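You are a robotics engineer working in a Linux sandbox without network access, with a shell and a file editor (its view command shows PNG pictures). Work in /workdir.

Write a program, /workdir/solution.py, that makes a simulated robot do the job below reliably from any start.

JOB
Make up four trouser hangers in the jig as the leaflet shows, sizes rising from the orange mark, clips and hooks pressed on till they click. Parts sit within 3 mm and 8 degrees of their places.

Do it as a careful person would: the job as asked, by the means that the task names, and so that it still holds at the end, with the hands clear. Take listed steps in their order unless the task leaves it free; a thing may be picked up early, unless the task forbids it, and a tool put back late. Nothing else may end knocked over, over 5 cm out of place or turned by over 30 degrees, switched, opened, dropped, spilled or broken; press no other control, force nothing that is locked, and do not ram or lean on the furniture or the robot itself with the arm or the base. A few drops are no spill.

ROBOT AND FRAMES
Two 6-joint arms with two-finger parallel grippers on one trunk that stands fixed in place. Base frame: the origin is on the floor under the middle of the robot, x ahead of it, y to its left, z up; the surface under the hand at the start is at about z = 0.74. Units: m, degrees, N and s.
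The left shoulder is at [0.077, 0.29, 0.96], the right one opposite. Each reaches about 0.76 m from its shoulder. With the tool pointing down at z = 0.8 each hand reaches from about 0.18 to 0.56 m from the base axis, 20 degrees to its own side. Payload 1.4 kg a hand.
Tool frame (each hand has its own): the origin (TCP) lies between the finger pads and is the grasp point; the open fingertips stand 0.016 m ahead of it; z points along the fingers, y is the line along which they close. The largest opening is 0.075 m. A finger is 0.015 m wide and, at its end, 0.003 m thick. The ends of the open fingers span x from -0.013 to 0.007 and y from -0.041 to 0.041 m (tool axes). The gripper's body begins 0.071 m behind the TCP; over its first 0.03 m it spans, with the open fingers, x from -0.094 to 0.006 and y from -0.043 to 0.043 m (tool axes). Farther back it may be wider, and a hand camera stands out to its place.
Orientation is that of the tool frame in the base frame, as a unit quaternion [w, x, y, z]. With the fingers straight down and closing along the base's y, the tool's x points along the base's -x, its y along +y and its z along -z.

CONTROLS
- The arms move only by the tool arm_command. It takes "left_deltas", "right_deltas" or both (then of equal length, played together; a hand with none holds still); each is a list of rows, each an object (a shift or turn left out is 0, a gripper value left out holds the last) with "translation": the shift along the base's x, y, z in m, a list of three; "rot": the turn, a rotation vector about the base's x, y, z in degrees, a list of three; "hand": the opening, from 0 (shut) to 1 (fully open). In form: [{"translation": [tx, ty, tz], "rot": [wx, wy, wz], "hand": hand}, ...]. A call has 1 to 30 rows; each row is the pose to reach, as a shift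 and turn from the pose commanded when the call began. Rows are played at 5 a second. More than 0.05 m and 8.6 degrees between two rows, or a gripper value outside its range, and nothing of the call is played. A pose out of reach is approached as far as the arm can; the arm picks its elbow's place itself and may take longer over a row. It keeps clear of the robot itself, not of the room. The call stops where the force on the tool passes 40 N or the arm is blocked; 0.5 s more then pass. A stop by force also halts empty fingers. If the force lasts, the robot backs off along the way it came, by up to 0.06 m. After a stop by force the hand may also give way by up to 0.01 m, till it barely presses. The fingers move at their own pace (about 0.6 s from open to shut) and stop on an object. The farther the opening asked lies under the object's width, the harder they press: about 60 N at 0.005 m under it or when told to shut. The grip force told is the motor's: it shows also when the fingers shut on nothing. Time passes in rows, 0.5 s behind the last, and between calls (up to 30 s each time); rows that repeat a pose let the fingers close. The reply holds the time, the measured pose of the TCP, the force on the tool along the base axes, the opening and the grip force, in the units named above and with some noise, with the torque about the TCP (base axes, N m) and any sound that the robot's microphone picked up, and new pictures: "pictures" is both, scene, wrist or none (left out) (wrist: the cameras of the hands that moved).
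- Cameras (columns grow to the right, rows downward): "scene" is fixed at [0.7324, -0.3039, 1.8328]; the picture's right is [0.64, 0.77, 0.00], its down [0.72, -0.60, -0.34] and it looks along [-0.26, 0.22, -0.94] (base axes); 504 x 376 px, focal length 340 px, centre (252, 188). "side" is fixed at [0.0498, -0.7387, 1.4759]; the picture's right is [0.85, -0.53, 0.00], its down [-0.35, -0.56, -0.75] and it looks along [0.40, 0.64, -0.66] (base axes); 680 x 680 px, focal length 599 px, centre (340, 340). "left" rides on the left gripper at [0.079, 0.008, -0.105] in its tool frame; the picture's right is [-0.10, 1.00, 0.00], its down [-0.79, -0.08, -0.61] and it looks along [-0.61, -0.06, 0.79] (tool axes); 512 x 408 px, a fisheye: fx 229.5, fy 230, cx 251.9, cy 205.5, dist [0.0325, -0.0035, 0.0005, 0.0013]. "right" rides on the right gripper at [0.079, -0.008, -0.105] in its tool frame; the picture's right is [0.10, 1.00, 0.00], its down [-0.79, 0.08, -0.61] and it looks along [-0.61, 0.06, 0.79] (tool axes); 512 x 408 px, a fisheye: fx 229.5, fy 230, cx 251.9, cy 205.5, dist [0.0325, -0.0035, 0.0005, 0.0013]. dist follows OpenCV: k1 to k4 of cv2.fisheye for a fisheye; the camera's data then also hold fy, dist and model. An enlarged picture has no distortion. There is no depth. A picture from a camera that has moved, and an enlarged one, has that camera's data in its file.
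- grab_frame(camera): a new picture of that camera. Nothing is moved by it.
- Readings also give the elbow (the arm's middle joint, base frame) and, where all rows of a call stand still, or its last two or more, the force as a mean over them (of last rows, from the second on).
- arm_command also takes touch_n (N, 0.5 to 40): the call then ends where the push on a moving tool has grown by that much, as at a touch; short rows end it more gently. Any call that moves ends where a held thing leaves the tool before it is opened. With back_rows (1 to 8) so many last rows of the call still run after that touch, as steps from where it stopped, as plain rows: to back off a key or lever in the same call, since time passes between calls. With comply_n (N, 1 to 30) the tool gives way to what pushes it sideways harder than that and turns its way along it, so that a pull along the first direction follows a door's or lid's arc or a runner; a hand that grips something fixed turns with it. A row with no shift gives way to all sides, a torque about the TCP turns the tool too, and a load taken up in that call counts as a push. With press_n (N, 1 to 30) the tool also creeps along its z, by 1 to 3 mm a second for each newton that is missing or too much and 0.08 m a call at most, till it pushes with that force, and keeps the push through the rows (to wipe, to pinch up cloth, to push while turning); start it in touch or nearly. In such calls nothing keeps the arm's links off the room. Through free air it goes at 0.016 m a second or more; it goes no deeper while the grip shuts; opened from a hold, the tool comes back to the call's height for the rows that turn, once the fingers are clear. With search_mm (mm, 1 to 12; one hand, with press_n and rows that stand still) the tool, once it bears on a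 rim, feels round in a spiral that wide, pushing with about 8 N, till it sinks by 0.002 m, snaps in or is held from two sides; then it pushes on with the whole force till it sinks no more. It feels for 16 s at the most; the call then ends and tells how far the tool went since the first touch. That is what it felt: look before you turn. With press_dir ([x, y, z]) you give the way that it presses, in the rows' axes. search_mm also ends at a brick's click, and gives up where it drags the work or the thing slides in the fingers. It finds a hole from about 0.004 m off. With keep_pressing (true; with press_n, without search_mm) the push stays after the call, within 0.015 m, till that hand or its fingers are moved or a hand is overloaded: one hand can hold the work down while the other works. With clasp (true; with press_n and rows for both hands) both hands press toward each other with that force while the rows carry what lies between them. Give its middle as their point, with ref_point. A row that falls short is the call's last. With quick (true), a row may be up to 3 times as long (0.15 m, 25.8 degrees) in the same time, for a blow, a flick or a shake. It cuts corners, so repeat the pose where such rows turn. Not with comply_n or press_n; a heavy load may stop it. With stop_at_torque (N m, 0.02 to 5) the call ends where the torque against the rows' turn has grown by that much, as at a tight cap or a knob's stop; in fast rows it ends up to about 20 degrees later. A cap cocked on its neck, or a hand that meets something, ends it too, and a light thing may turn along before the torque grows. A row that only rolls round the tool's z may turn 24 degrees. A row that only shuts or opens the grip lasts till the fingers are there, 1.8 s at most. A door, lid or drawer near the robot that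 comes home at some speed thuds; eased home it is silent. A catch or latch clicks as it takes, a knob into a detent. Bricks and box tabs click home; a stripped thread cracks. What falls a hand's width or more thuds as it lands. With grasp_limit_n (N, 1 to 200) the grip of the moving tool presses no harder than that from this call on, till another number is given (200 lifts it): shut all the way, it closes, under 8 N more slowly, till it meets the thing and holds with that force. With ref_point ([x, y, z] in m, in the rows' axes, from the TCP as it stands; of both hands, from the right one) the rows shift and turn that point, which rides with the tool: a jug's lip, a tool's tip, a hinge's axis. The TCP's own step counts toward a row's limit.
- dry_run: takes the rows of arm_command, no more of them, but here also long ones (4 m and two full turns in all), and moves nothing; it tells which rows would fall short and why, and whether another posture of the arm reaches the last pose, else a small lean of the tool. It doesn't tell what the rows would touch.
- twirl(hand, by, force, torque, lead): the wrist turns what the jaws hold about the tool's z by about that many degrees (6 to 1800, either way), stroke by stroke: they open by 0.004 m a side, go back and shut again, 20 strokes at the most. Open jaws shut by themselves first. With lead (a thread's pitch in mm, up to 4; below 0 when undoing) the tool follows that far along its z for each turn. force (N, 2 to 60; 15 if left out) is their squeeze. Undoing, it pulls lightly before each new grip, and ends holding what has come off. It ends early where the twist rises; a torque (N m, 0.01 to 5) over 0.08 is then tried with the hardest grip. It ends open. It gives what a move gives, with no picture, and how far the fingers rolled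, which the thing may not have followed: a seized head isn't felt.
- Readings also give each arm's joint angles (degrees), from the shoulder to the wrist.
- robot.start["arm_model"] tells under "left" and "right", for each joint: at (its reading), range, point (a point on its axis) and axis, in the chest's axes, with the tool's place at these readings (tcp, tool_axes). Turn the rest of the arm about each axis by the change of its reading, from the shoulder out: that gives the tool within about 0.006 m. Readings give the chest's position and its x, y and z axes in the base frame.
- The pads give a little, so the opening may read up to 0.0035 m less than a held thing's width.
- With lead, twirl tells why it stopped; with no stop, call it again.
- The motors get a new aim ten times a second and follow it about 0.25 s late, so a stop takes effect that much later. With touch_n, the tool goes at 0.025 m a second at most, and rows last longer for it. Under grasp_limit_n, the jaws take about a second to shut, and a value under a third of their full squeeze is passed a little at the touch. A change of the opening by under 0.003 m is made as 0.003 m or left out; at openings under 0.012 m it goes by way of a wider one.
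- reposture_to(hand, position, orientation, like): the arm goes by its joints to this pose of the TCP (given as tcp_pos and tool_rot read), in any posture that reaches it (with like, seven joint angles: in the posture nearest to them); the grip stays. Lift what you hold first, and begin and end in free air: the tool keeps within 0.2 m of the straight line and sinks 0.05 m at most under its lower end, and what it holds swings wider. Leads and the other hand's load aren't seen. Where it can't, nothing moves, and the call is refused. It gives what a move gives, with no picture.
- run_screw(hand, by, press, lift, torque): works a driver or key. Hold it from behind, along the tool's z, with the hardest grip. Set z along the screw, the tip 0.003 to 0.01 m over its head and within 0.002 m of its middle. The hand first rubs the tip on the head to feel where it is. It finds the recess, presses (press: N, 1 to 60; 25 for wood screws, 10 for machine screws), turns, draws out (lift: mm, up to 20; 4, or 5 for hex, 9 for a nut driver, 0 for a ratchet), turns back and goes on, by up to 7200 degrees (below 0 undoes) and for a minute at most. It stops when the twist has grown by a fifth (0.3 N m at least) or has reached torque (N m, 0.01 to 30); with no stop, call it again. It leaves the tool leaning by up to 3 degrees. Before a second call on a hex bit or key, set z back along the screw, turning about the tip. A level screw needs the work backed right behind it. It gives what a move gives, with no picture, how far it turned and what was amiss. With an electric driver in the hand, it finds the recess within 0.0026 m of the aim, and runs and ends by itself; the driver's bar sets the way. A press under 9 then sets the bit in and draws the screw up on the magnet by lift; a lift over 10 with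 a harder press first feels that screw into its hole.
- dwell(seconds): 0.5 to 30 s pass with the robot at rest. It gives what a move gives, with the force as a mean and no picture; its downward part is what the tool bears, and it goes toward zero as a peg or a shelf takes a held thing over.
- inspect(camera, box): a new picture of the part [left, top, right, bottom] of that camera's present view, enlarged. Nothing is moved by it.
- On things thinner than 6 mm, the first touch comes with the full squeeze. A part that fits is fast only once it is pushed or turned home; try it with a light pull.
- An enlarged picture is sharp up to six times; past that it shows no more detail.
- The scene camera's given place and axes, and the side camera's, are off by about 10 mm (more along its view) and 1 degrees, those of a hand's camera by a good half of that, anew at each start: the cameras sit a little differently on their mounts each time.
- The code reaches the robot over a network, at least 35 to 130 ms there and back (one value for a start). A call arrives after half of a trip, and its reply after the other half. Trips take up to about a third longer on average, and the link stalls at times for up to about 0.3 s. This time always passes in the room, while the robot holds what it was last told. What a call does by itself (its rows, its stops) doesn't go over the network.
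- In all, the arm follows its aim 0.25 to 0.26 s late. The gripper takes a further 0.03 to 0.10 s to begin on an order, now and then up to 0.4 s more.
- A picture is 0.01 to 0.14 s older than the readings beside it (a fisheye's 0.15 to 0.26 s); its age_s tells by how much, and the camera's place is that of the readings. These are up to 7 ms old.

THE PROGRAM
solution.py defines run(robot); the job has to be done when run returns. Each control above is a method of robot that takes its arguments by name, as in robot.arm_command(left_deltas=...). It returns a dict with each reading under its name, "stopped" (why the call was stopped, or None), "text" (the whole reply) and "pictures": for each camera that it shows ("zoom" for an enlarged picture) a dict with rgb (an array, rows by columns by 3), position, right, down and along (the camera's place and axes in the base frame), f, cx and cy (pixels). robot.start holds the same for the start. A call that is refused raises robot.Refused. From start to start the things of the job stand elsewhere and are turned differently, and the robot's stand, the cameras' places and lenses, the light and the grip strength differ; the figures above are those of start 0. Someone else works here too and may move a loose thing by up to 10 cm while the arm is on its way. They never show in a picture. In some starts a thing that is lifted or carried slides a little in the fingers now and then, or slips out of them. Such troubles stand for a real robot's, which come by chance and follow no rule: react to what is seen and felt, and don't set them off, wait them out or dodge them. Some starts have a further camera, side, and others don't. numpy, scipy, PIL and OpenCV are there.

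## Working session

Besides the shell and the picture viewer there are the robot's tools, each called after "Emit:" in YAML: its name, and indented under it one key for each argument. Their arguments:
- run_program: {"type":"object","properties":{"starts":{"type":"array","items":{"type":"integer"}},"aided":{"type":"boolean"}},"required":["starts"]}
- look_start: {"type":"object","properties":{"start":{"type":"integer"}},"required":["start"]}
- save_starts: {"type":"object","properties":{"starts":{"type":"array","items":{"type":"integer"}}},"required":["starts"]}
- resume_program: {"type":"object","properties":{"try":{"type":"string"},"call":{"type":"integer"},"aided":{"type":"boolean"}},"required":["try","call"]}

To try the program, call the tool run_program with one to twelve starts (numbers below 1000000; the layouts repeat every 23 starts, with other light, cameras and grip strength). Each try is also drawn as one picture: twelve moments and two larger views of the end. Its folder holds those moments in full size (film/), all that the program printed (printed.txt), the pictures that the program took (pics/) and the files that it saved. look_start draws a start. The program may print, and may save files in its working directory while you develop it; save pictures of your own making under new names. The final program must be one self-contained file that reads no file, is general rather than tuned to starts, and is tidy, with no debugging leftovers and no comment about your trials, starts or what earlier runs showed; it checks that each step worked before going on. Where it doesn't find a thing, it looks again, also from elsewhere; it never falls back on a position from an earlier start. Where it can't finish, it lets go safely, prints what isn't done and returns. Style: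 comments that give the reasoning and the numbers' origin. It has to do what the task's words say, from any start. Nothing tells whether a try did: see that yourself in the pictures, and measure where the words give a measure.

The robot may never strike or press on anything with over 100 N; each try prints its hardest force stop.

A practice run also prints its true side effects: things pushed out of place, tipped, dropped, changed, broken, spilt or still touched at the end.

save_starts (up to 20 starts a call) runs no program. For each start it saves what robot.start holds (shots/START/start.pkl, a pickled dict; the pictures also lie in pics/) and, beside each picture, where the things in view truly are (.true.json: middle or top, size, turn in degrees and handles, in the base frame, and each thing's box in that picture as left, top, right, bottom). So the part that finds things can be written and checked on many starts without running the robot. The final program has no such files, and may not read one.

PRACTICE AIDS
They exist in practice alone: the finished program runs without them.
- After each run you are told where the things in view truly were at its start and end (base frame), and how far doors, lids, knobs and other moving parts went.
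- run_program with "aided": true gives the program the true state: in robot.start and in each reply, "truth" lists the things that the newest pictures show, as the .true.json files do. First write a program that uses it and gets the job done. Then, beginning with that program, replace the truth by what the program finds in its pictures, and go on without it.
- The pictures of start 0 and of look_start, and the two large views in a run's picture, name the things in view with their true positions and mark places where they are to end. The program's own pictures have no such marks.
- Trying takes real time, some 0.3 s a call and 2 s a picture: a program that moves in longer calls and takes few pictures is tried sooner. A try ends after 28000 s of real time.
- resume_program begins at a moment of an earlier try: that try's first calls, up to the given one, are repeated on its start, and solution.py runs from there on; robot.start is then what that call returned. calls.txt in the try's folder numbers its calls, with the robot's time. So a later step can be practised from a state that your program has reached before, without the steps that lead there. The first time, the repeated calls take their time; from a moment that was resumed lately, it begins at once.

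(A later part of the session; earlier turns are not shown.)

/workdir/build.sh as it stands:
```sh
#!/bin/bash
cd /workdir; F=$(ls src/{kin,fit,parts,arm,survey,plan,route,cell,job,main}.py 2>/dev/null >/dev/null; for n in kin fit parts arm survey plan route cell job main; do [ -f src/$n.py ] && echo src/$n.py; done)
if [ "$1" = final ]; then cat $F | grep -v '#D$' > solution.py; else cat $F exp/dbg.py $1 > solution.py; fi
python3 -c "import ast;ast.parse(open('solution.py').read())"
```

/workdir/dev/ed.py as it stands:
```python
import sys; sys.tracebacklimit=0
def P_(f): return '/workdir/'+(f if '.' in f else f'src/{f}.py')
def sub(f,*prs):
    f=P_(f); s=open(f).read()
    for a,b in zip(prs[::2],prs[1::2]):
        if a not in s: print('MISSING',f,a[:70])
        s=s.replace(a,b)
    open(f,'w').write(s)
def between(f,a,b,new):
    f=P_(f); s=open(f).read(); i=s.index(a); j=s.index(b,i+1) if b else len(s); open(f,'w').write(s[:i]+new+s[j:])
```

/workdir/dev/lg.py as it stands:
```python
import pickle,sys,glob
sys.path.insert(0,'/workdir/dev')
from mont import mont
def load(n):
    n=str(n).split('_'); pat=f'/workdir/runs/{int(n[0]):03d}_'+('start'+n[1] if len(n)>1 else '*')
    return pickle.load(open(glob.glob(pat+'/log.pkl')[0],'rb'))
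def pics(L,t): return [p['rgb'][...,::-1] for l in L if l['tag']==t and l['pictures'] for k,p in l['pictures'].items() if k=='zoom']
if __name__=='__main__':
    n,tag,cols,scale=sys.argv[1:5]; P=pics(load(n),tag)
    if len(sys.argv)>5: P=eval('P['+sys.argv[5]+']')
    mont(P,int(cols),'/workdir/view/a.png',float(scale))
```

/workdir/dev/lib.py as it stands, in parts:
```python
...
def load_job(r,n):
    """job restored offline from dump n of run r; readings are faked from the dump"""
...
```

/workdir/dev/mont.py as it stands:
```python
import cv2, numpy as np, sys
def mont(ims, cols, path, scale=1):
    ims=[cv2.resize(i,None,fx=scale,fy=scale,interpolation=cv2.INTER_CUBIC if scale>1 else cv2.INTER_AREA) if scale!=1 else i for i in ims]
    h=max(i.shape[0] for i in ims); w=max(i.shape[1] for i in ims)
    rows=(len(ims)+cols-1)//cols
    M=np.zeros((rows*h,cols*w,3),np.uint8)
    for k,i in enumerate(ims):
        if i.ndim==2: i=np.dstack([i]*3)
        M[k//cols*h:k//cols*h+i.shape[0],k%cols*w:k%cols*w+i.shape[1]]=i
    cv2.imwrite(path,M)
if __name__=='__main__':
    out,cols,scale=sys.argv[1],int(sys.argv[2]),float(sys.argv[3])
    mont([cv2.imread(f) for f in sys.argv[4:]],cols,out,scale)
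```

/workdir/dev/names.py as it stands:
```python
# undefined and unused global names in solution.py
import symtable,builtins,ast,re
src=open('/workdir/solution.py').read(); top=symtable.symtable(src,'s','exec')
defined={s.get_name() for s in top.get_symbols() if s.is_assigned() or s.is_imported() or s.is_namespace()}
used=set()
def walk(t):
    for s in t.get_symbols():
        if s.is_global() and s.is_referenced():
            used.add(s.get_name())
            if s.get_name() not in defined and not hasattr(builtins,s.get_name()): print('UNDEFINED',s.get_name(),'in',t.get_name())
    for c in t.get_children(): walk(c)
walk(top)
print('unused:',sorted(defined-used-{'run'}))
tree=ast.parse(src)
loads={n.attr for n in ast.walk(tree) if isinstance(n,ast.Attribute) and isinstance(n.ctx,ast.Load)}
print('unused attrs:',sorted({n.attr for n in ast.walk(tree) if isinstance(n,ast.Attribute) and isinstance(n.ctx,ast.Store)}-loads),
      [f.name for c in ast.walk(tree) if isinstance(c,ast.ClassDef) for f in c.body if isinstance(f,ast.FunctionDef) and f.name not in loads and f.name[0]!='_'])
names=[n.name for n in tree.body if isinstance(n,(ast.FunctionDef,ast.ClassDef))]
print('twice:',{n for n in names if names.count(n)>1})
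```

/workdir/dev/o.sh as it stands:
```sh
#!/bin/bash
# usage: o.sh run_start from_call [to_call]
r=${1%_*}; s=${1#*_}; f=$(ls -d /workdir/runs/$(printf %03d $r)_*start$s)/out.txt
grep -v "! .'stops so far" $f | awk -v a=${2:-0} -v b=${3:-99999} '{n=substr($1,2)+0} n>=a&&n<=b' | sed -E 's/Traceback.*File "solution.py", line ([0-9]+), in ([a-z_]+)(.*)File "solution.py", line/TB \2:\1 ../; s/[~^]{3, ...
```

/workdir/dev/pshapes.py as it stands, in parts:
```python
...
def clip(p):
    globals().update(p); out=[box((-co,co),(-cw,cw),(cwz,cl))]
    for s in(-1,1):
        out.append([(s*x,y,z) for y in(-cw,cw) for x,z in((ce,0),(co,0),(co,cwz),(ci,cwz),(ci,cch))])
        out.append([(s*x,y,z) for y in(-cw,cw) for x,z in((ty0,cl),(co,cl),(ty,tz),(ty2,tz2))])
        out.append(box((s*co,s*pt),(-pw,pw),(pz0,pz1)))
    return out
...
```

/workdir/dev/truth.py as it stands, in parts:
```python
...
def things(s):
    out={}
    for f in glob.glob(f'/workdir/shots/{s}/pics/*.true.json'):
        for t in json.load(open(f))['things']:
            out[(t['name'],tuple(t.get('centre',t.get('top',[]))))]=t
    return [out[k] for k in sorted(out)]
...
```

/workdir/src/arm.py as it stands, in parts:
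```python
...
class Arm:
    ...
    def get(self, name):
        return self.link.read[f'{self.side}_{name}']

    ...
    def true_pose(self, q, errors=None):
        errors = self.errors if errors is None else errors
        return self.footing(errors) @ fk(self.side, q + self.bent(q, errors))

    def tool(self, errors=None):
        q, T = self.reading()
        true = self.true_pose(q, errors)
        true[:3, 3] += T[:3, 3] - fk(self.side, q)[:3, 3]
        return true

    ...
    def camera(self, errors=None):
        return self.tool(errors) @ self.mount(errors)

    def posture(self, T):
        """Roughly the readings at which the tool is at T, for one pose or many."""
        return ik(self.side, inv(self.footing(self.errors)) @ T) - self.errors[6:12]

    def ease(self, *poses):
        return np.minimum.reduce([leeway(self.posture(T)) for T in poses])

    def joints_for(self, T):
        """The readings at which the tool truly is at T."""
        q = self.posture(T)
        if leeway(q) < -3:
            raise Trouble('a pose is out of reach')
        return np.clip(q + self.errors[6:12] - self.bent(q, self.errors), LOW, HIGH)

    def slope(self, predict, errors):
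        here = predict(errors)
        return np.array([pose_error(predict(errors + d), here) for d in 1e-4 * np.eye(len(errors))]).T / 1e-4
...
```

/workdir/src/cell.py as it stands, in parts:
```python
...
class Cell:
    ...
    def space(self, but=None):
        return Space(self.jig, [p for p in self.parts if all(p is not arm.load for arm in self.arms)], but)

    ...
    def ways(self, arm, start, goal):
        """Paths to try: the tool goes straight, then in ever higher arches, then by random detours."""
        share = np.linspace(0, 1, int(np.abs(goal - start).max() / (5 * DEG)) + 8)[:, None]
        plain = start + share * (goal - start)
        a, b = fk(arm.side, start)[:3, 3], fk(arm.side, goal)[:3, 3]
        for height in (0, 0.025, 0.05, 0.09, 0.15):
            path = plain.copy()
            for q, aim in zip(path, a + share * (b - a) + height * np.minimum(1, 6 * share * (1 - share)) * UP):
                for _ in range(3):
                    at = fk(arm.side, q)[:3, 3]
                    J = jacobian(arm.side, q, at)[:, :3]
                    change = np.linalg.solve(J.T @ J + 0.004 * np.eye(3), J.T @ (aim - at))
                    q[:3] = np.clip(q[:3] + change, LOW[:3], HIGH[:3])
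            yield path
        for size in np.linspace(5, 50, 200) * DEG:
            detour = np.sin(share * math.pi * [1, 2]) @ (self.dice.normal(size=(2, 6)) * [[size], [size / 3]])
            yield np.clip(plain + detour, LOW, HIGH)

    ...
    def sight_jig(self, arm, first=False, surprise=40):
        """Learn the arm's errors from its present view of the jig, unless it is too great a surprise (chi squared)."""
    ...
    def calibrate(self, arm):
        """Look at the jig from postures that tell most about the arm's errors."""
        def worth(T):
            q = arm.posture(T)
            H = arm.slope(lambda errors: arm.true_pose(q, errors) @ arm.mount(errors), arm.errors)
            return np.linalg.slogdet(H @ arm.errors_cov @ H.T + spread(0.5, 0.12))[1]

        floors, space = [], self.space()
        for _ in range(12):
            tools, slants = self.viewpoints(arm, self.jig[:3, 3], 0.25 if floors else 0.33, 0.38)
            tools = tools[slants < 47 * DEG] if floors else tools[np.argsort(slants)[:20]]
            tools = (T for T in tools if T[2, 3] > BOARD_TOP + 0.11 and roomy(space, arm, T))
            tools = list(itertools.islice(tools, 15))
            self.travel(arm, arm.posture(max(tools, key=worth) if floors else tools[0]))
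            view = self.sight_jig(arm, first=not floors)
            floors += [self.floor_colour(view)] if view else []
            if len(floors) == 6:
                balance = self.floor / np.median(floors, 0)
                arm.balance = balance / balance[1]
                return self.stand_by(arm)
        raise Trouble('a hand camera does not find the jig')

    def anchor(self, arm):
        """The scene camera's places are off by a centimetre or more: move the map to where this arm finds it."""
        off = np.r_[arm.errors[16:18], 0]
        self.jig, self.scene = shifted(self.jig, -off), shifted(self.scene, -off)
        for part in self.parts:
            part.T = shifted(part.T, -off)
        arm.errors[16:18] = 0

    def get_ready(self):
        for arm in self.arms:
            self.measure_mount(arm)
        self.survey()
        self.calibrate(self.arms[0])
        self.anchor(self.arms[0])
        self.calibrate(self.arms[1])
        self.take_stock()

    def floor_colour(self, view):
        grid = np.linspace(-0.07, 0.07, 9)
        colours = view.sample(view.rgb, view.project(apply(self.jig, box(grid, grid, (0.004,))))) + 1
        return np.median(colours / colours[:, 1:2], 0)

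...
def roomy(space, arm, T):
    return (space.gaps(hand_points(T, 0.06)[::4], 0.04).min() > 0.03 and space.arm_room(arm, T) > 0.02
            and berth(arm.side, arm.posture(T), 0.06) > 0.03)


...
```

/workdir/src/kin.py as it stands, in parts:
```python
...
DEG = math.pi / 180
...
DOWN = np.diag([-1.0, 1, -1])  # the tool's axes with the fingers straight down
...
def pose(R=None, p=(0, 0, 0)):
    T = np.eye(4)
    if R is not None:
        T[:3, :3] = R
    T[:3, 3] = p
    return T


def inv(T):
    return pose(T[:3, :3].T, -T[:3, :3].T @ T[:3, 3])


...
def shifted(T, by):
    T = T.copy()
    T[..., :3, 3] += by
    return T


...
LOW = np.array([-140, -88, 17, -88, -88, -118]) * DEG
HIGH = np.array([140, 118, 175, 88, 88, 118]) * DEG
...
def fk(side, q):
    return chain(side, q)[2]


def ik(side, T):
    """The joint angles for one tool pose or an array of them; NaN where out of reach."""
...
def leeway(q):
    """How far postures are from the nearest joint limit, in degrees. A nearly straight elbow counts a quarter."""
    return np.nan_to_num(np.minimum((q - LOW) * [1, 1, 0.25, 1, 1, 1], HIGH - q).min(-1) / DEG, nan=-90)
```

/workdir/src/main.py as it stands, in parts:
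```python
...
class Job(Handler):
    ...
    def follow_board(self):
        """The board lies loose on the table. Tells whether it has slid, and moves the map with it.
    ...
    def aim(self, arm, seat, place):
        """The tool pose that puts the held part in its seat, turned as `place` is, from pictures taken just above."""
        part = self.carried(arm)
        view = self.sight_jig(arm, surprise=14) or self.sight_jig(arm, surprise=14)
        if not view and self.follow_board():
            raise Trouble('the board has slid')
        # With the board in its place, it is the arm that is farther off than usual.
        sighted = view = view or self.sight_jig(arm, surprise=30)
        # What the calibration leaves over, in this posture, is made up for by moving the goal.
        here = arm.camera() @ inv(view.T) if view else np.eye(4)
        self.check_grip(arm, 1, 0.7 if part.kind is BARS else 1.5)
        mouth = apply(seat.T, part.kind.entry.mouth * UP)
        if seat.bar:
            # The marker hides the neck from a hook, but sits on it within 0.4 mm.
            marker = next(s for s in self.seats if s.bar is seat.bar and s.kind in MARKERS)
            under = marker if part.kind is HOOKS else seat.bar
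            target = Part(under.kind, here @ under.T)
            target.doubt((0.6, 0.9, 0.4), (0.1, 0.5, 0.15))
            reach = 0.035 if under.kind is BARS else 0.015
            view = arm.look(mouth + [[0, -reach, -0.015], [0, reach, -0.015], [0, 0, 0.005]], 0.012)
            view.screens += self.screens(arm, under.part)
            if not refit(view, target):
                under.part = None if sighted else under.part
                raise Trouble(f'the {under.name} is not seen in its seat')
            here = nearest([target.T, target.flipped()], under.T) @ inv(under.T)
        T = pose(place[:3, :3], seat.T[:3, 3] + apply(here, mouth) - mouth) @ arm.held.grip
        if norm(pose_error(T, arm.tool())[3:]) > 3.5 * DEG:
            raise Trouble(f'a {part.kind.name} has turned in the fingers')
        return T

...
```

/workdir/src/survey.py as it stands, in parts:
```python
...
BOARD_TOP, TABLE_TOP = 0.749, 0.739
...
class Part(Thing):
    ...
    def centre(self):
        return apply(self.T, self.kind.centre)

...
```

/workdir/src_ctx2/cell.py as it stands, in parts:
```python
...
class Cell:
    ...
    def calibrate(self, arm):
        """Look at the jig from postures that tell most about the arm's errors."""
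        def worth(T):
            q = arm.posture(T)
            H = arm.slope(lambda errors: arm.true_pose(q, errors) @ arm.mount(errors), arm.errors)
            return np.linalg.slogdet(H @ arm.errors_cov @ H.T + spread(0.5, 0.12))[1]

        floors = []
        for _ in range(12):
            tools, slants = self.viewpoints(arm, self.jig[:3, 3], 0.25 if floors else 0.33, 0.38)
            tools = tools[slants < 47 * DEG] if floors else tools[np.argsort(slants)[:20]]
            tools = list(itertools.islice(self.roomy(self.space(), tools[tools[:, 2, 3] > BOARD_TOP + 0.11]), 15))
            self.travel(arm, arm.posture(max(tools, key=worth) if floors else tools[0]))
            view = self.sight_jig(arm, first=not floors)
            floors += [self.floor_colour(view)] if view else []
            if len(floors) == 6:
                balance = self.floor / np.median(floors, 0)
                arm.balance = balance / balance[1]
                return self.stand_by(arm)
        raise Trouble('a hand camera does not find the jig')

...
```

```bash
cd /workdir/dev && cat truth.py | head -20; cat > tw.py <<'E'
from lib import *
def err(a,p):
    q=ik(a.side,pose(DOWN,p)); return (a.true_pose(q)[:3,3]-fk(a.side,q)[:3,3])*1000
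seen=set(); data=[]
for d in sorted(glob.glob('/workdir/runs/0[23][0-9]_*')):
    r=os.path.basename(d).replace('start','').lstrip('0'); ds=sorted(glob.glob(d+'/d*.pkl')); s=int(r.split('_')[1])
    if len(ds)<3 or s in seen or not os.path.exists(f'/workdir/shots/{s}'): continue
    try: job,_=load_job(r,int(ds[0][-8:-4])); job.arms[0].tool(); err(job.arms[0],(.3,.1,.8))
    except Exception as e: continue
    tr=[]
    for f in glob.glob(f'/workdir/shots/{s}/pics/*scene*.true.json'):
        J=json.load(open(f)); J=J if isinstance(J,list) else J.get('things',J)
        tr+=[t['middle'] for t in J if 'middle' in t and ('marker' in t['name'] or 'clip' in t['name'] or 'bar' in t['name'])]
    if not tr: continue
    seen.add(s); P=np.array([p.centre() for p in job.parts]); D=[]
    for t in np.array(tr):
        k=np.argmin(norm(P-t,axis=1))
        if norm(P[k]-t)<.04: D.append(t-P[k])
    w=np.median(D,0)*1000; data.append((r,job,w))
print(len(data),'w rms',np.sqrt(np.mean([w**2 for *_,w in data],0)))
for x in (.3,.4):
  for y in (.05,.13,.2,.3):
    o=[]
    for z in (.8,1.):
        E=np.array([w+(err(j.arms[0],(x,y,z))+err(j.arms[1],(x,-y,z)))/2 for _,j,w in data]); o+=[E.mean(0)[:2].round(1).tolist(),E.std(0)[:2].round(1).tolist()]
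    print(x,y,o)
E
python3 tw.py
```

```text
import json,glob,numpy as np
def things(s):
    out={}
    for f in glob.glob(f'/workdir/shots/{s}/pics/*.true.json'):
        for t in json.load(open(f))['things']:
            out[(t['name'],tuple(t.get('centre',t.get('top',[]))))]=t
    return [out[k] for k in sorted(out)]
if __name__=='__main__':
    names=set()
    for s in list(range(26))+[46]:
        T=things(s)
        for t in T: names.add((t['name'],tuple(t['size']),tuple(t.keys())))
        def f(t): c=t['centre']; return '(%d,%d,%d y%d t%d)'%(c[0]*1000,c[1]*1000,c[2]*1000,t['yaw'],t['tilt'])
        print(s,'B',' '.join(f(t) for t in T if 'bar' in t['name']))
        print('  H',' '.join(f(t) for t in T if 'hook' in t['name']))
        print('  M',' '.join(t['name'][0]+f(t) for t in T if 'marker' in t['name']))
    print(names)
0 w rms nan
numpy/_core/fromnumeric.py:3860: RuntimeWarning: Mean of empty slice.
  return _methods._mean(a, axis=axis, dtype=dtype,
numpy/_core/_methods.py:144: RuntimeWarning: invalid value encountered in scalar divide
  ret = ret.dtype.type(ret / rcount)
/workdir/dev/tw.py:25: RuntimeWarning: Mean of empty slice.
  E=np.array([w+(err(j.arms[0],(x,y,z))+err(j.arms[1],(x,-y,z)))/2 for _,j,w in data]); o+=[E.mean(0)[:2].round(1).tolist(),E.std(0)[:2].round(1).tolist()]
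Traceback (most recent call last):
  File "/workdir/dev/tw.py", line 25, in <module>
    E=np.array([w+(err(j.arms[0],(x,y,z))+err(j.arms[1],(x,-y,z)))/2 for _,j,w in data]); o+=[E.mean(0)[:2].round(1).tolist(),E.std(0)[:2].round(1).tolist()]
                                                                                              ~~~~~~~~~^^^^
IndexError: invalid index to scalar variable.
```

```bash
cd /workdir/dev && python3 - <<'E'
s=open('tw.py').read()
a=s.index("    tr=[]"); b=s.index("    if not tr")
s=s[:a]+"    tr=[t['centre'] for t in things(s) if 'centre' in t and any(k in t['name'] for k in ('marker','clip','bar'))]\n"+s[b:]
open('tw.py','w').write(s)
E
python3 tw.py 2>&1 | tail -12
```

```text
8 w rms [7.81 6.15 0.15]
0.3 0.05 [[-1.3, -1.5], [2.4, 4.3], [-1.5, -1.4], [2.7, 3.8]]
0.3 0.13 [[-0.9, -1.2], [2.1, 3.1], [-1.2, -1.1], [2.4, 2.7]]
0.3 0.2 [[-0.6, -0.8], [2.0, 1.8], [-0.8, -0.9], [2.2, 1.7]]
0.3 0.3 [[-0.2, -0.3], [2.1, 2.6], [-0.3, -0.5], [2.2, 2.5]]
0.4 0.05 [[-0.8, -1.2], [2.4, 3.9], [nan, nan], [nan, nan]]
0.4 0.13 [[-0.6, -0.9], [2.2, 2.6], [-0.7, -0.8], [2.4, 2.4]]
0.4 0.2 [[-0.4, -0.6], [2.1, 1.4], [-0.5, -0.6], [2.2, 1.4]]
0.4 0.3 [[-0.1, -0.2], [2.2, 1.6], [-0.2, -0.3], [2.3, 1.4]]
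```

```bash
cd /workdir && python3 - <<'E'
exec(open('/workdir/dev/ed.py').read())
between('arm','    def ease(self, *poses):','    def joints_for(','''    def ease(self, *poses):
        """The least leeway at these poses. The true elbow may be straight a centimetre before its reading is."""
        postures = np.array([self.posture(T) for T in poses])
        postures[..., 2] = np.minimum(postures[..., 2], ik(self.side, np.array(poses))[..., 2])
        return leeway(postures).min(0)

    def drift(self):
        """How far the tool seems to be from its reading when it points down in the middle of its half of the table."""
        q = ik(self.side, pose(DOWN, (0.4, 0.2 if self.side == 'left' else -0.2, 0.8)))
        return (self.true_pose(q) - fk(self.side, q))[:3, 3]

''')
between('cell','    def anchor(self, arm):','    def get_ready(','''    def anchor(self, arms):
        """The scene camera's places are off by a centimetre or more, the hands' readings by millimetres only.

        So the map is moved to where these arms find it. That tells where their reach truly ends.
        """
        off = np.mean([arm.drift() for arm in arms], 0) * [1, 1, 0]
        self.jig, self.scene = shifted(self.jig, -off), shifted(self.scene, -off)
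        for part in self.parts:
            part.T = shifted(part.T, -off)
        for arm in arms:
            arm.errors[16:19] -= off

''')
sub('cell','''        self.calibrate(self.arms[0])
        self.anchor(self.arms[0])
        self.calibrate(self.arms[1])
''','''        for arm in self.arms:
            self.calibrate(arm)
''','''        floors, space = [], self.space()
        for _ in range(12):
''','''        floors = []
        for _ in range(12):
''','roomy(space, arm, T))\n            tools = list(','roomy(self.space(), arm, T))\n            tools = list(','''            floors += [self.floor_colour(view)] if view else []
''','''            if view:
                floors.append(self.floor_colour(view))
                self.anchor(self.arms[:self.arms.index(arm) + 1])
''','''        a, b = fk(arm.side, start)[:3, 3], fk(arm.side, goal)[:3, 3]
''','''        a, b = fk(arm.side, start)[:3, 3], fk(arm.side, goal)[:3, 3]
        # At an elbow of 50 degrees 25 mm of reach are left, which is enough whatever the arm's errors.
        low = np.r_[LOW[:2], min(start[2], goal[2], 50 * DEG), LOW[3:]]
''','np.clip(q[:3] + change, LOW[:3], HIGH[:3])','np.clip(q[:3] + change, low[:3], HIGH[:3])','np.clip(plain + detour, LOW, HIGH)','np.clip(plain + detour, low, HIGH)')
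sub('main','''        view = self.sight_jig(arm, surprise=14) or self.sight_jig(arm, surprise=14)
        if not view and self.follow_board():
''','''        sighting = self.sight_jig(arm, surprise=14) or self.sight_jig(arm, surprise=14)
        if not sighting and self.follow_board():
''','sighted = view = view or self.sight_jig(arm, surprise=30)','sighting = sighting or self.sight_jig(arm, surprise=30)','here = arm.camera() @ inv(view.T) if view else np.eye(4)','here = arm.camera() @ inv(sighting.T) if sighting else np.eye(4)','None if sighted else','None if sighting else')
E
grep -n "ease(" src/*.py | cut -c1-150; grep -n -A22 "^class Space" src/plan.py; sed -n '/def calibrate/,/def anchor/p' src/cell.py; cat dev/p3.py
```

```text
src/arm.py:108:    def ease(self, *poses):
src/cell.py:95:        good = (arm.ease(tools) > 6) & (tools[:, 2, 3] > BOARD_TOP + 0.06) & (tools[:, 0, 3] > 0.2)
src/job.py:43:            if arm.ease(end) > 0 and berth(arm.side, arm.posture(end)) > -0.002:
src/job.py:145:        share = next((share for share in (1, 0.7, 0.35) if arm.ease(nudged(grasp.T, share * change)) > -1), 0)
src/job.py:206:            arm.line(backed(arm.tool(), 0.035 if arm.ease(backed(arm.tool(), 0.035)) > 0 else 0))
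src/plan.py:187:    ease = arm.ease(tools, shifted(tools, (entry.hover + 0.004 if entry else 0.04) * UP))
src/plan.py:358:            ease = grasp.arm.ease(tools, backed(tools, 0.045))
77:class Space:
78-    """Everything that a hand must keep off: the ground, the furniture, the fixture and some parts."""
79-
80-    def __init__(self, jig, parts, but=None):
81-        # What lies on the table is in front of the leaflet's foot.
82-        self.jig, self.foot = jig, max(0.2, apply(inv(jig), but.centre())[0] + 0.045 if but else 0)
83-        skins = [apply(part.T, part.kind.skin) for part in parts if part is not but]
84-        self.tree = cKDTree(np.vstack([apply(jig, JIG_SKIN), *skins]), balanced_tree=False)
85-
86-    def gaps(self, points, most=0.025):
87-        local = apply(inv(self.jig), points)
88-        z = points[:, 2]
89-        # The leaflet leans back behind the board, and odds and ends lie to its left.
90-        foot = np.where(np.abs(local[:, 1] + 0.04) < 0.29, self.foot, 0.26)
91-        leaflet = (z - TABLE_TOP - 2.2 * (local[:, 0] - foot)) / 2.4
92-        clutter = np.maximum(0.53 - local[:, 1], z - TABLE_TOP - 0.06)
93-        return np.minimum.reduce([distances(self.tree, points, most), z - ground(self.jig, points),
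94-                                  leaflet, clutter, from_plate(points) - 0.002])
95-
96-    def room(self, T, opening):
97-        return (self.gaps(hand_points(T, opening), 0.016) - HAND_ROOM).min()
98-
99-    def arm_room(self, arm, T):
    def calibrate(self, arm):
        """Look at the jig from postures that tell most about the arm's errors."""
        def worth(T):
            q = arm.posture(T)
            H = arm.slope(lambda errors: arm.true_pose(q, errors) @ arm.mount(errors), arm.errors)
            return np.linalg.slogdet(H @ arm.errors_cov @ H.T + spread(0.5, 0.12))[1]

        floors = []
        for _ in range(12):
            tools, slants = self.viewpoints(arm, self.jig[:3, 3], 0.25 if floors else 0.33, 0.38)
            tools = tools[slants < 47 * DEG] if floors else tools[np.argsort(slants)[:20]]
            tools = (T for T in tools if T[2, 3] > BOARD_TOP + 0.11 and roomy(self.space(), arm, T))
            tools = list(itertools.islice(tools, 15))
            self.travel(arm, arm.posture(max(tools, key=worth) if floors else tools[0]))
            view = self.sight_jig(arm, first=not floors)
            if view:
                floors.append(self.floor_colour(view))
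                self.anchor(self.arms[:self.arms.index(arm) + 1])
            if len(floors) == 6:
                balance = self.floor / np.median(floors, 0)
                arm.balance = balance / balance[1]
                return self.stand_by(arm)
        raise Trouble('a hand camera does not find the jig')

    def anchor(self, arms):
__name__='x'; exec(open('/workdir/dev/p1.py').read())
dice=np.random.default_rng(0)
for s in eval(sys.argv[1]):
    J,P=layout(s); o=''; t0=time.time(); job=Job(R_); job.jig,job.parts,job.seats=J,P,seats_of(J)
    for p in P:
        own=[x for x in job.seats if x.kind is p.kind]
        cost=job.pick_cost(p,Space(J,[Part(x.kind,x.T) for x in job.seats[:job.seats.index(own[-1])]],p))
        if cost>4 and(cost==20 or job.pick_cost(p,Space(J,[],p))<cost-1.5):
            r=job.route(p,own[0]); st=r.first_grasp(p.T,must_lay=True); o+=' out:'+p.kind.name[:2]+'%.0f'%st.cost+'W'*(st.what is not None and st.grasp.hold.cost>9)
            if st.what: p.T=come_to_rest(p.kind,r.by_table(st.grasp).place,J)
    for n,seat in enumerate(job.seats):
        o+=' |'*(n%4==0); C=[p for p in job.loose() if p.kind is seat.kind]
        if not C: o+=' none'; continue
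        p=min(C,key=lambda p:job.pick_cost(p,job.space(p))); o+=' '
        for k in range(3):
            r=job.route(p,seat); st=r.first_grasp(p.T)
            if not st.what: o+='FAIL'; break
            o+=st.grasp.arm.side[0].upper()+{'fit':'','pass':'p','lay':'~'}[st.what]+'%.0f'%st.cost+'W'*(st.what is not None and st.grasp.hold.cost>9)
            if st.what!='lay': break
            p.T=come_to_rest(p.kind,r.by_table(st.grasp).place,J)
        p.T=seat.T; seat.part=p
    print(s,o,'t',round(time.time()-t0),flush=True)
```

```bash
cd /workdir && python3 - <<'E'
exec(open('/workdir/dev/ed.py').read())
sub('cell','''            tools = tools[slants < 47 * DEG] if floors else tools[np.argsort(slants)[:20]]
            tools = (T for T in tools if T[2, 3] > BOARD_TOP + 0.11 and roomy(self.space(), arm, T))
''','''            # The first look is from steeply above, and well within reach as the map is still rough.
            tools = tools[slants < 47 * DEG] if floors else tools[np.argsort(slants + (arm.ease(tools) < 10))[:20]]
            space = self.space()
            tools = (T for T in tools if T[2, 3] > BOARD_TOP + 0.11 and roomy(space, arm, T))
''')
E
W=150 dev/o.sh 35_179 236 292; cat src/route.py
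```

```text
c237 p54 pre clip [63 63] [-0.5 -2.7 -0.9] [-0.8 -0.8 -0]
c241 p55 closed 0.0214 0.022 [-0.6 -0.9 0.9 -0.8 0.3 0.2] [-1.5 0.4 7.1]
c243 p55 held clip [51 52] [-0.3 0.5 -1.6] [-0.7 -0.4 0.1]
c243 p56 step pass 3.5 L hold[0 0 45] w22
c246 p56 offer clip [57 57] [0.5 -3.4 0.3] [-0.4 0.1 -0.5]
c251 p57 closed 0.0262 0.022 [0.7 0.2 -0.4 0.1 -0.2 0.1] [0.4 -0.3 -1.1]
c251 p57 TROUBLE the fingers did not close on the part as planned close_on<hand_over
c252 p57 held clip [42 42] [-0.1 -0 0] [-0.1 -0 -0.1]
c254 p58 step pass 3.5 L hold[0 0 45] w22
c258 p58 offer clip [57 56] [0.1 -4.5 0] [-0.3 0.2 -0.6]
c263 p59 closed 0.0262 0.022 [0.7 0.7 0.3 0.4 0.3 0.3] [0.0 0.0 0.5]
c263 p59 TROUBLE the fingers did not close on the part as planned close_on<hand_over
c264 p59 held clip [42 44] [0 -0.1 0] [-0 -0 -0]
c266 p60 step pass 4.6 L hold[0 0 45] w22
c270 p60 offer clip [58 58] [-0.9 -4.1 -0.8] [-0.5 0.7 -0.1]
c273 p61 closed 0.0262 0.022 [-0.5 0.3 -0.1 -0.8 -0.2 0.1] [-0.7 -0.4 -0.6]
c273 p61 TROUBLE the fingers did not close on the part as planned close_on<hand_over
c274 p61 held clip [53 53] [-0.1 -0.1 -0] [-0.1 -0.2 0]
c276 p62 step pass 4.3 L hold[0 0 45] w22
c280 p62 offer clip [54 55] [-0.2 -4.4 1] [-0.5 0.3 -0.9]
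c285 p63 closed 0.0262 0.022 [1.6 1 -0 0.1 0.1 0.1] [-1.7 -0.5 1.4]
c285 p63 TROUBLE the fingers did not close on the part as planned close_on<hand_over
c286 p63 held clip [45 45] [-0 0.4 -0.2] [0.1 0.5 0.5]
c288 p64 NOTE afresh

# ---------------------------------------------------------------- from where a part lies to where it belongs
class Step:
    """What to do next with a held part, and the cost of all that remains."""

    def __init__(self, cost=np.inf, what=None, grasp=None, place=None):
        self.cost, self.what, self.grasp, self.place = cost, what, grasp, place

    def __lt__(self, other):
        return self.cost < other.cost


def grips_in_air(arm, kind):
    """Grasps from all sides, for a hand that only holds a part while the other takes it anew."""
    for hold in kind.holds:
        for y, _, _ in closings(hold, np.eye(4))[::6 if hold.round else 1]:
            for lean in range(0, 360, 30) if hold.cost < 2 else ():
                z = rot(y * lean * DEG) @ unit(np.cross(y, X if abs(y[0]) < 0.9 else Y))
                grip = pose(np.c_[np.cross(y, z), y, z], hold.centre) @ pose(None, -PINCH)
                if own_room(kind, grip, hold.width + 0.005) > 0:
                    yield Grasp(arm, hold, None, grip, None, hold.cost)


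def free_spots(space, arms, radius):
    """The 40 spots beside the jig that best offer so much room within these arms' reach, and their costs."""
    spots = apply(space.jig, [(x, y, 0) for x in np.arange(-0.16, 0.13, 0.02) for y in np.arange(-0.36, 0.39, 0.02)
                              if x < -0.145 or abs(y) > 0.16])
    spots = spots[spots[:, 0] > 0.27]
    reach = sum(np.maximum(norm((spots - BASE[arm.side])[:, :2], axis=1) - 0.46, 0) for arm in arms)
    costs = 8 * reach + 100 * np.maximum(radius - space.tree.query(spots + 0.03 * UP)[0], 0)
    keep = np.argsort(costs)[:40]
    return spots[keep], costs[keep]


class Route:
    """Plans the grasps that take a part to `goal`: directly, from hand to hand, or by laying it down."""

    def __init__(self, arms, part, goal, space, failed, dice):
        kind, self.start = part.kind, part.centre()
        self.arms, self.kind, self.space, self.places = arms, kind, space, goal @ kind.twins
        self.failed, self.dice = failed, dice
        self.finals = {arm: self.last_grasps(arm, goal) for arm in arms}

    def last_grasps(self, arm, goal):
        """Grasps with which an arm can fit the part: a varied choice or, at the end of its reach, all there are."""
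        for each in (4, None):
            found = grasps(arm, self.kind, goal, self.space, fitting=True, each=each)
            found = best((g for g in found if may_push(arm, g.T, self.kind.entry.push + 5)), 30)
            if len(found) > 7:
                break
        return found

    def surcharge(self, grasp):
        """A grasp costs more for each one like it that has failed."""
        return 2 * sum(f.arm is grasp.arm and f.hold is grasp.hold and norm(f.grip - grasp.grip) < 0.6
                       for f in self.failed)

    def ranked(self, found):
        found = [Grasp(g.arm, g.hold, g.T, g.grip, g.opening, g.cost + self.surcharge(g)) for g in found]
        return sorted(found, key=lambda g: g.cost)

    def directly(self, held, slack=0.0):
        end = held.hold.fitting and setting(self.kind, held, self.places, self.space, slack)
        return Step(end.cost, 'fit', end) if end else Step()

    def by_hand(self, held, again=False, slack=0.0, limit=np.inf):
        other, = (arm for arm in self.arms if arm is not held.arm)
        if self.kind in MARKERS or not self.finals[held.arm if again else other]:
            return Step()
        wanted = self.ranked(self.finals[other])
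        if again:
            wanted = sorted(grips_in_air(other, self.kind), key=lambda g: g.cost + 3 * self.dice.random())
        steps, dice = [Step()], self.dice if len(self.failed) > 1 else None
        for taker in itertools.islice(passes(self.kind, held, wanted, slack), 40 if again else 10):
            if 2.5 * (1 + again) + taker.cost > min(limit, min(steps).cost) or len(steps) > 3:
                break
            rest = self.by_hand(taker).cost if again else 0
            if rest < np.inf:
                place, cost = station(self.kind, held, taker, self.space, self.start, dice)
                cost += 2 + taker.cost + 8 * max(screened(self.kind, held, taker) - 0.1, 0) + rest
                steps += [Step(cost, 'pass', taker, place)] * (place is not None)
        return min(steps)

    def resting_places(self):
        """Poses in which the part could be let go on a free spot of the board, and their costs."""
        spots, spot_costs = free_spots(self.space, self.arms, 0.06)
        places, costs = [], []
        for R, cost in self.kind.releases:
            for yaw in range(0, 360, 20):
                T = pose(rz(yaw * DEG) @ R) @ pose(None, -self.kind.centre)
                lift = 0.0005 - apply(T, self.kind.shape.corners)[:, 2].min()
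                places += [shifted(T, spot + lift * UP) for spot in spots]
                costs += list(spot_costs + cost)
        return np.array(places), np.array(costs)

    def layings(self, held):
        """Ways to lay a held part down on a free spot, the easiest first."""
        places, costs = self.resting_places()
        costs = costs + awkwardness(held.arm, places @ held.grip) + self.dice.random(len(costs))
        arm, opening, space = held.arm, held.hold.width + 0.012, self.space
        order = [k for k in np.argsort(costs)[:600] if np.isfinite(costs[k])]
        # Where the hand itself would touch the board first, the part has to fall the last few millimetres.
        for fall, k in itertools.product((0.001, 0.004, 0.009, 0.016), order):
            tool, points = shifted(places[k] @ held.grip, fall * UP), apply(places[k], self.kind.coarse)
            if ((hand_points(tool, opening)[:, 2] - HAND_ROOM > BOARD_TOP).all()
                    and distances(space.tree, points, 0.01).min() > 0.007
                    and np.allclose(ground(space.jig, points), BOARD_TOP) and space.room(tool, opening) > 0
                    and berth(arm.side, arm.posture(tool), opening) > 0.012 and space.arm_room(arm, tool) > 0.005):
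                grasp = Grasp(arm, held.hold, tool, held.grip, opening, 0)
                yield Step(8 + costs[k] + 200 * fall, 'lay', grasp, places[k])

    def by_table(self, held):
        """Lay the part down so that, if possible, the next grasp leads to the goal."""
        steps = [Step()]
        for step in itertools.islice(self.layings(held), 8):
            onward = self.first_grasp(come_to_rest(self.kind, step.place, self.space.jig), may_lay=False).cost
            steps.append(Step(step.cost + min(onward, 20), 'lay', step.grasp, step.place))
            if onward < 1.5 * len(steps):
                break
        return min(steps)

    def next_step(self, held):
        """The part is in the hand, a little off what was planned: allow for that."""
        step = self.directly(held, 0.0015)
        step.cost += self.surcharge(held)
        for again, worth in ((False, 5), (True, 9)):
            if step.cost > worth:
                step = min(step, self.by_hand(held, again, 0.002, step.cost))
        return step if step.cost < 14 else min(step, self.by_table(held))

    def first_grasp(self, T, may_lay=True, must_lay=False):
        """How to take up the part from the pose T."""
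        def at_goal(grips):
            return awkwardness(arm, self.places[:, None] @ grips, entry=kind.entry).min(0)

        kind, space, steps = self.kind, self.space, [Step()]
        for arm in self.arms if not must_lay else ():
            found = grasps(arm, kind, T, space, fitting=True, each=None, onward=at_goal)
            for grasp in self.ranked(best(found, 40)):
                if grasp.cost < min(steps).cost:
                    steps.append(Step(grasp.cost + self.directly(grasp).cost, 'fit', grasp))
        if min(steps).cost < 3.5:
            return min(steps)
        each = 4 if kind in MARKERS else 2
        picks = self.ranked(g for arm in self.arms for g in best(grasps(arm, kind, T, space, each=each), 25))
        # Its height is what one picture tells worst, so it may offer the fingertips 2 mm more than it seems to.
        for lying in (T, shifted(T, 0.002 * UP)) if may_lay else ():
            picks = picks or self.ranked(best(last_resorts(self.arms, kind, lying, space, self.dice), 10))
        for again in (False, True) if not must_lay else ():
            for grasp in picks[:8] if again else picks:
                left = min(steps).cost - grasp.cost
                if left > (7 if again else 3):
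                    steps.append(Step(grasp.cost + self.by_hand(grasp, again, limit=left).cost, 'pass', grasp))
        if may_lay and min(steps).cost == np.inf:
            steps += [Step(grasp.cost + next(self.layings(grasp), Step()).cost, 'lay', grasp) for grasp in picks[:12]]
        return min(steps)


def come_to_rest(kind, T, jig):
    """Where a part will be after it is let go at T, just above the board."""
    part = Part(kind, T)
    if kind in MARKERS and T[2, 2] > 0.7:
        part.T = turned(T, rot(unit(np.cross(T[:3, 2], UP)) * math.acos(min(T[2, 2], 1))), part.centre())
    part.let_rest(jig)
    return part.T


for each in BARS, CLIPS, HOOKS:
    each.releases = [(rot(np.cross(R[:, 2], UP) * tilt * DEG) @ R, cost + abs(tilt) / 10) for tilt in (0, -15, 15)
                     for R, cost in [(ON_FACE, 0), (ON_BACK, 0)] + [(ON_SIDE, 1), (ON_SIDE.T, 1)] * (each is CLIPS)]
# A marker that is let go within 54 degrees of upright (11 mm radius, middle 8 mm up) rocks on to its end.
for each in MARKERS:
    each.releases = [(ry(tilt * DEG) @ rz(spin * DEG), cost) for tilt, cost in ((0, 0), (15, 0.3), (30, 0.8), (90, 4))
                     for spin in range(0, 360 if tilt else 1, 30)]
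```

```bash
cd /workdir/dev && timeout 500 python3 p3.py "[13]" | cut -c1-250; cd .. && ./build.sh final && python3 dev/names.py; awk 'length>120' solution.py | wc -l; ./build.sh; rm -rf src_run037; cp -r src src_run037
```

```text
13  | L3 L1 L0 Lp3 | Rp6 Rp4 Rp4 Rp3 | Rp9 Rp8 Rp8 Rp8 | R4 R1 R0 R0 | Lp13 Lp10 Lp9 Lp13 t 44
unused: ['LOOP_R']
unused attrs: [] []
twice: set()
0
```

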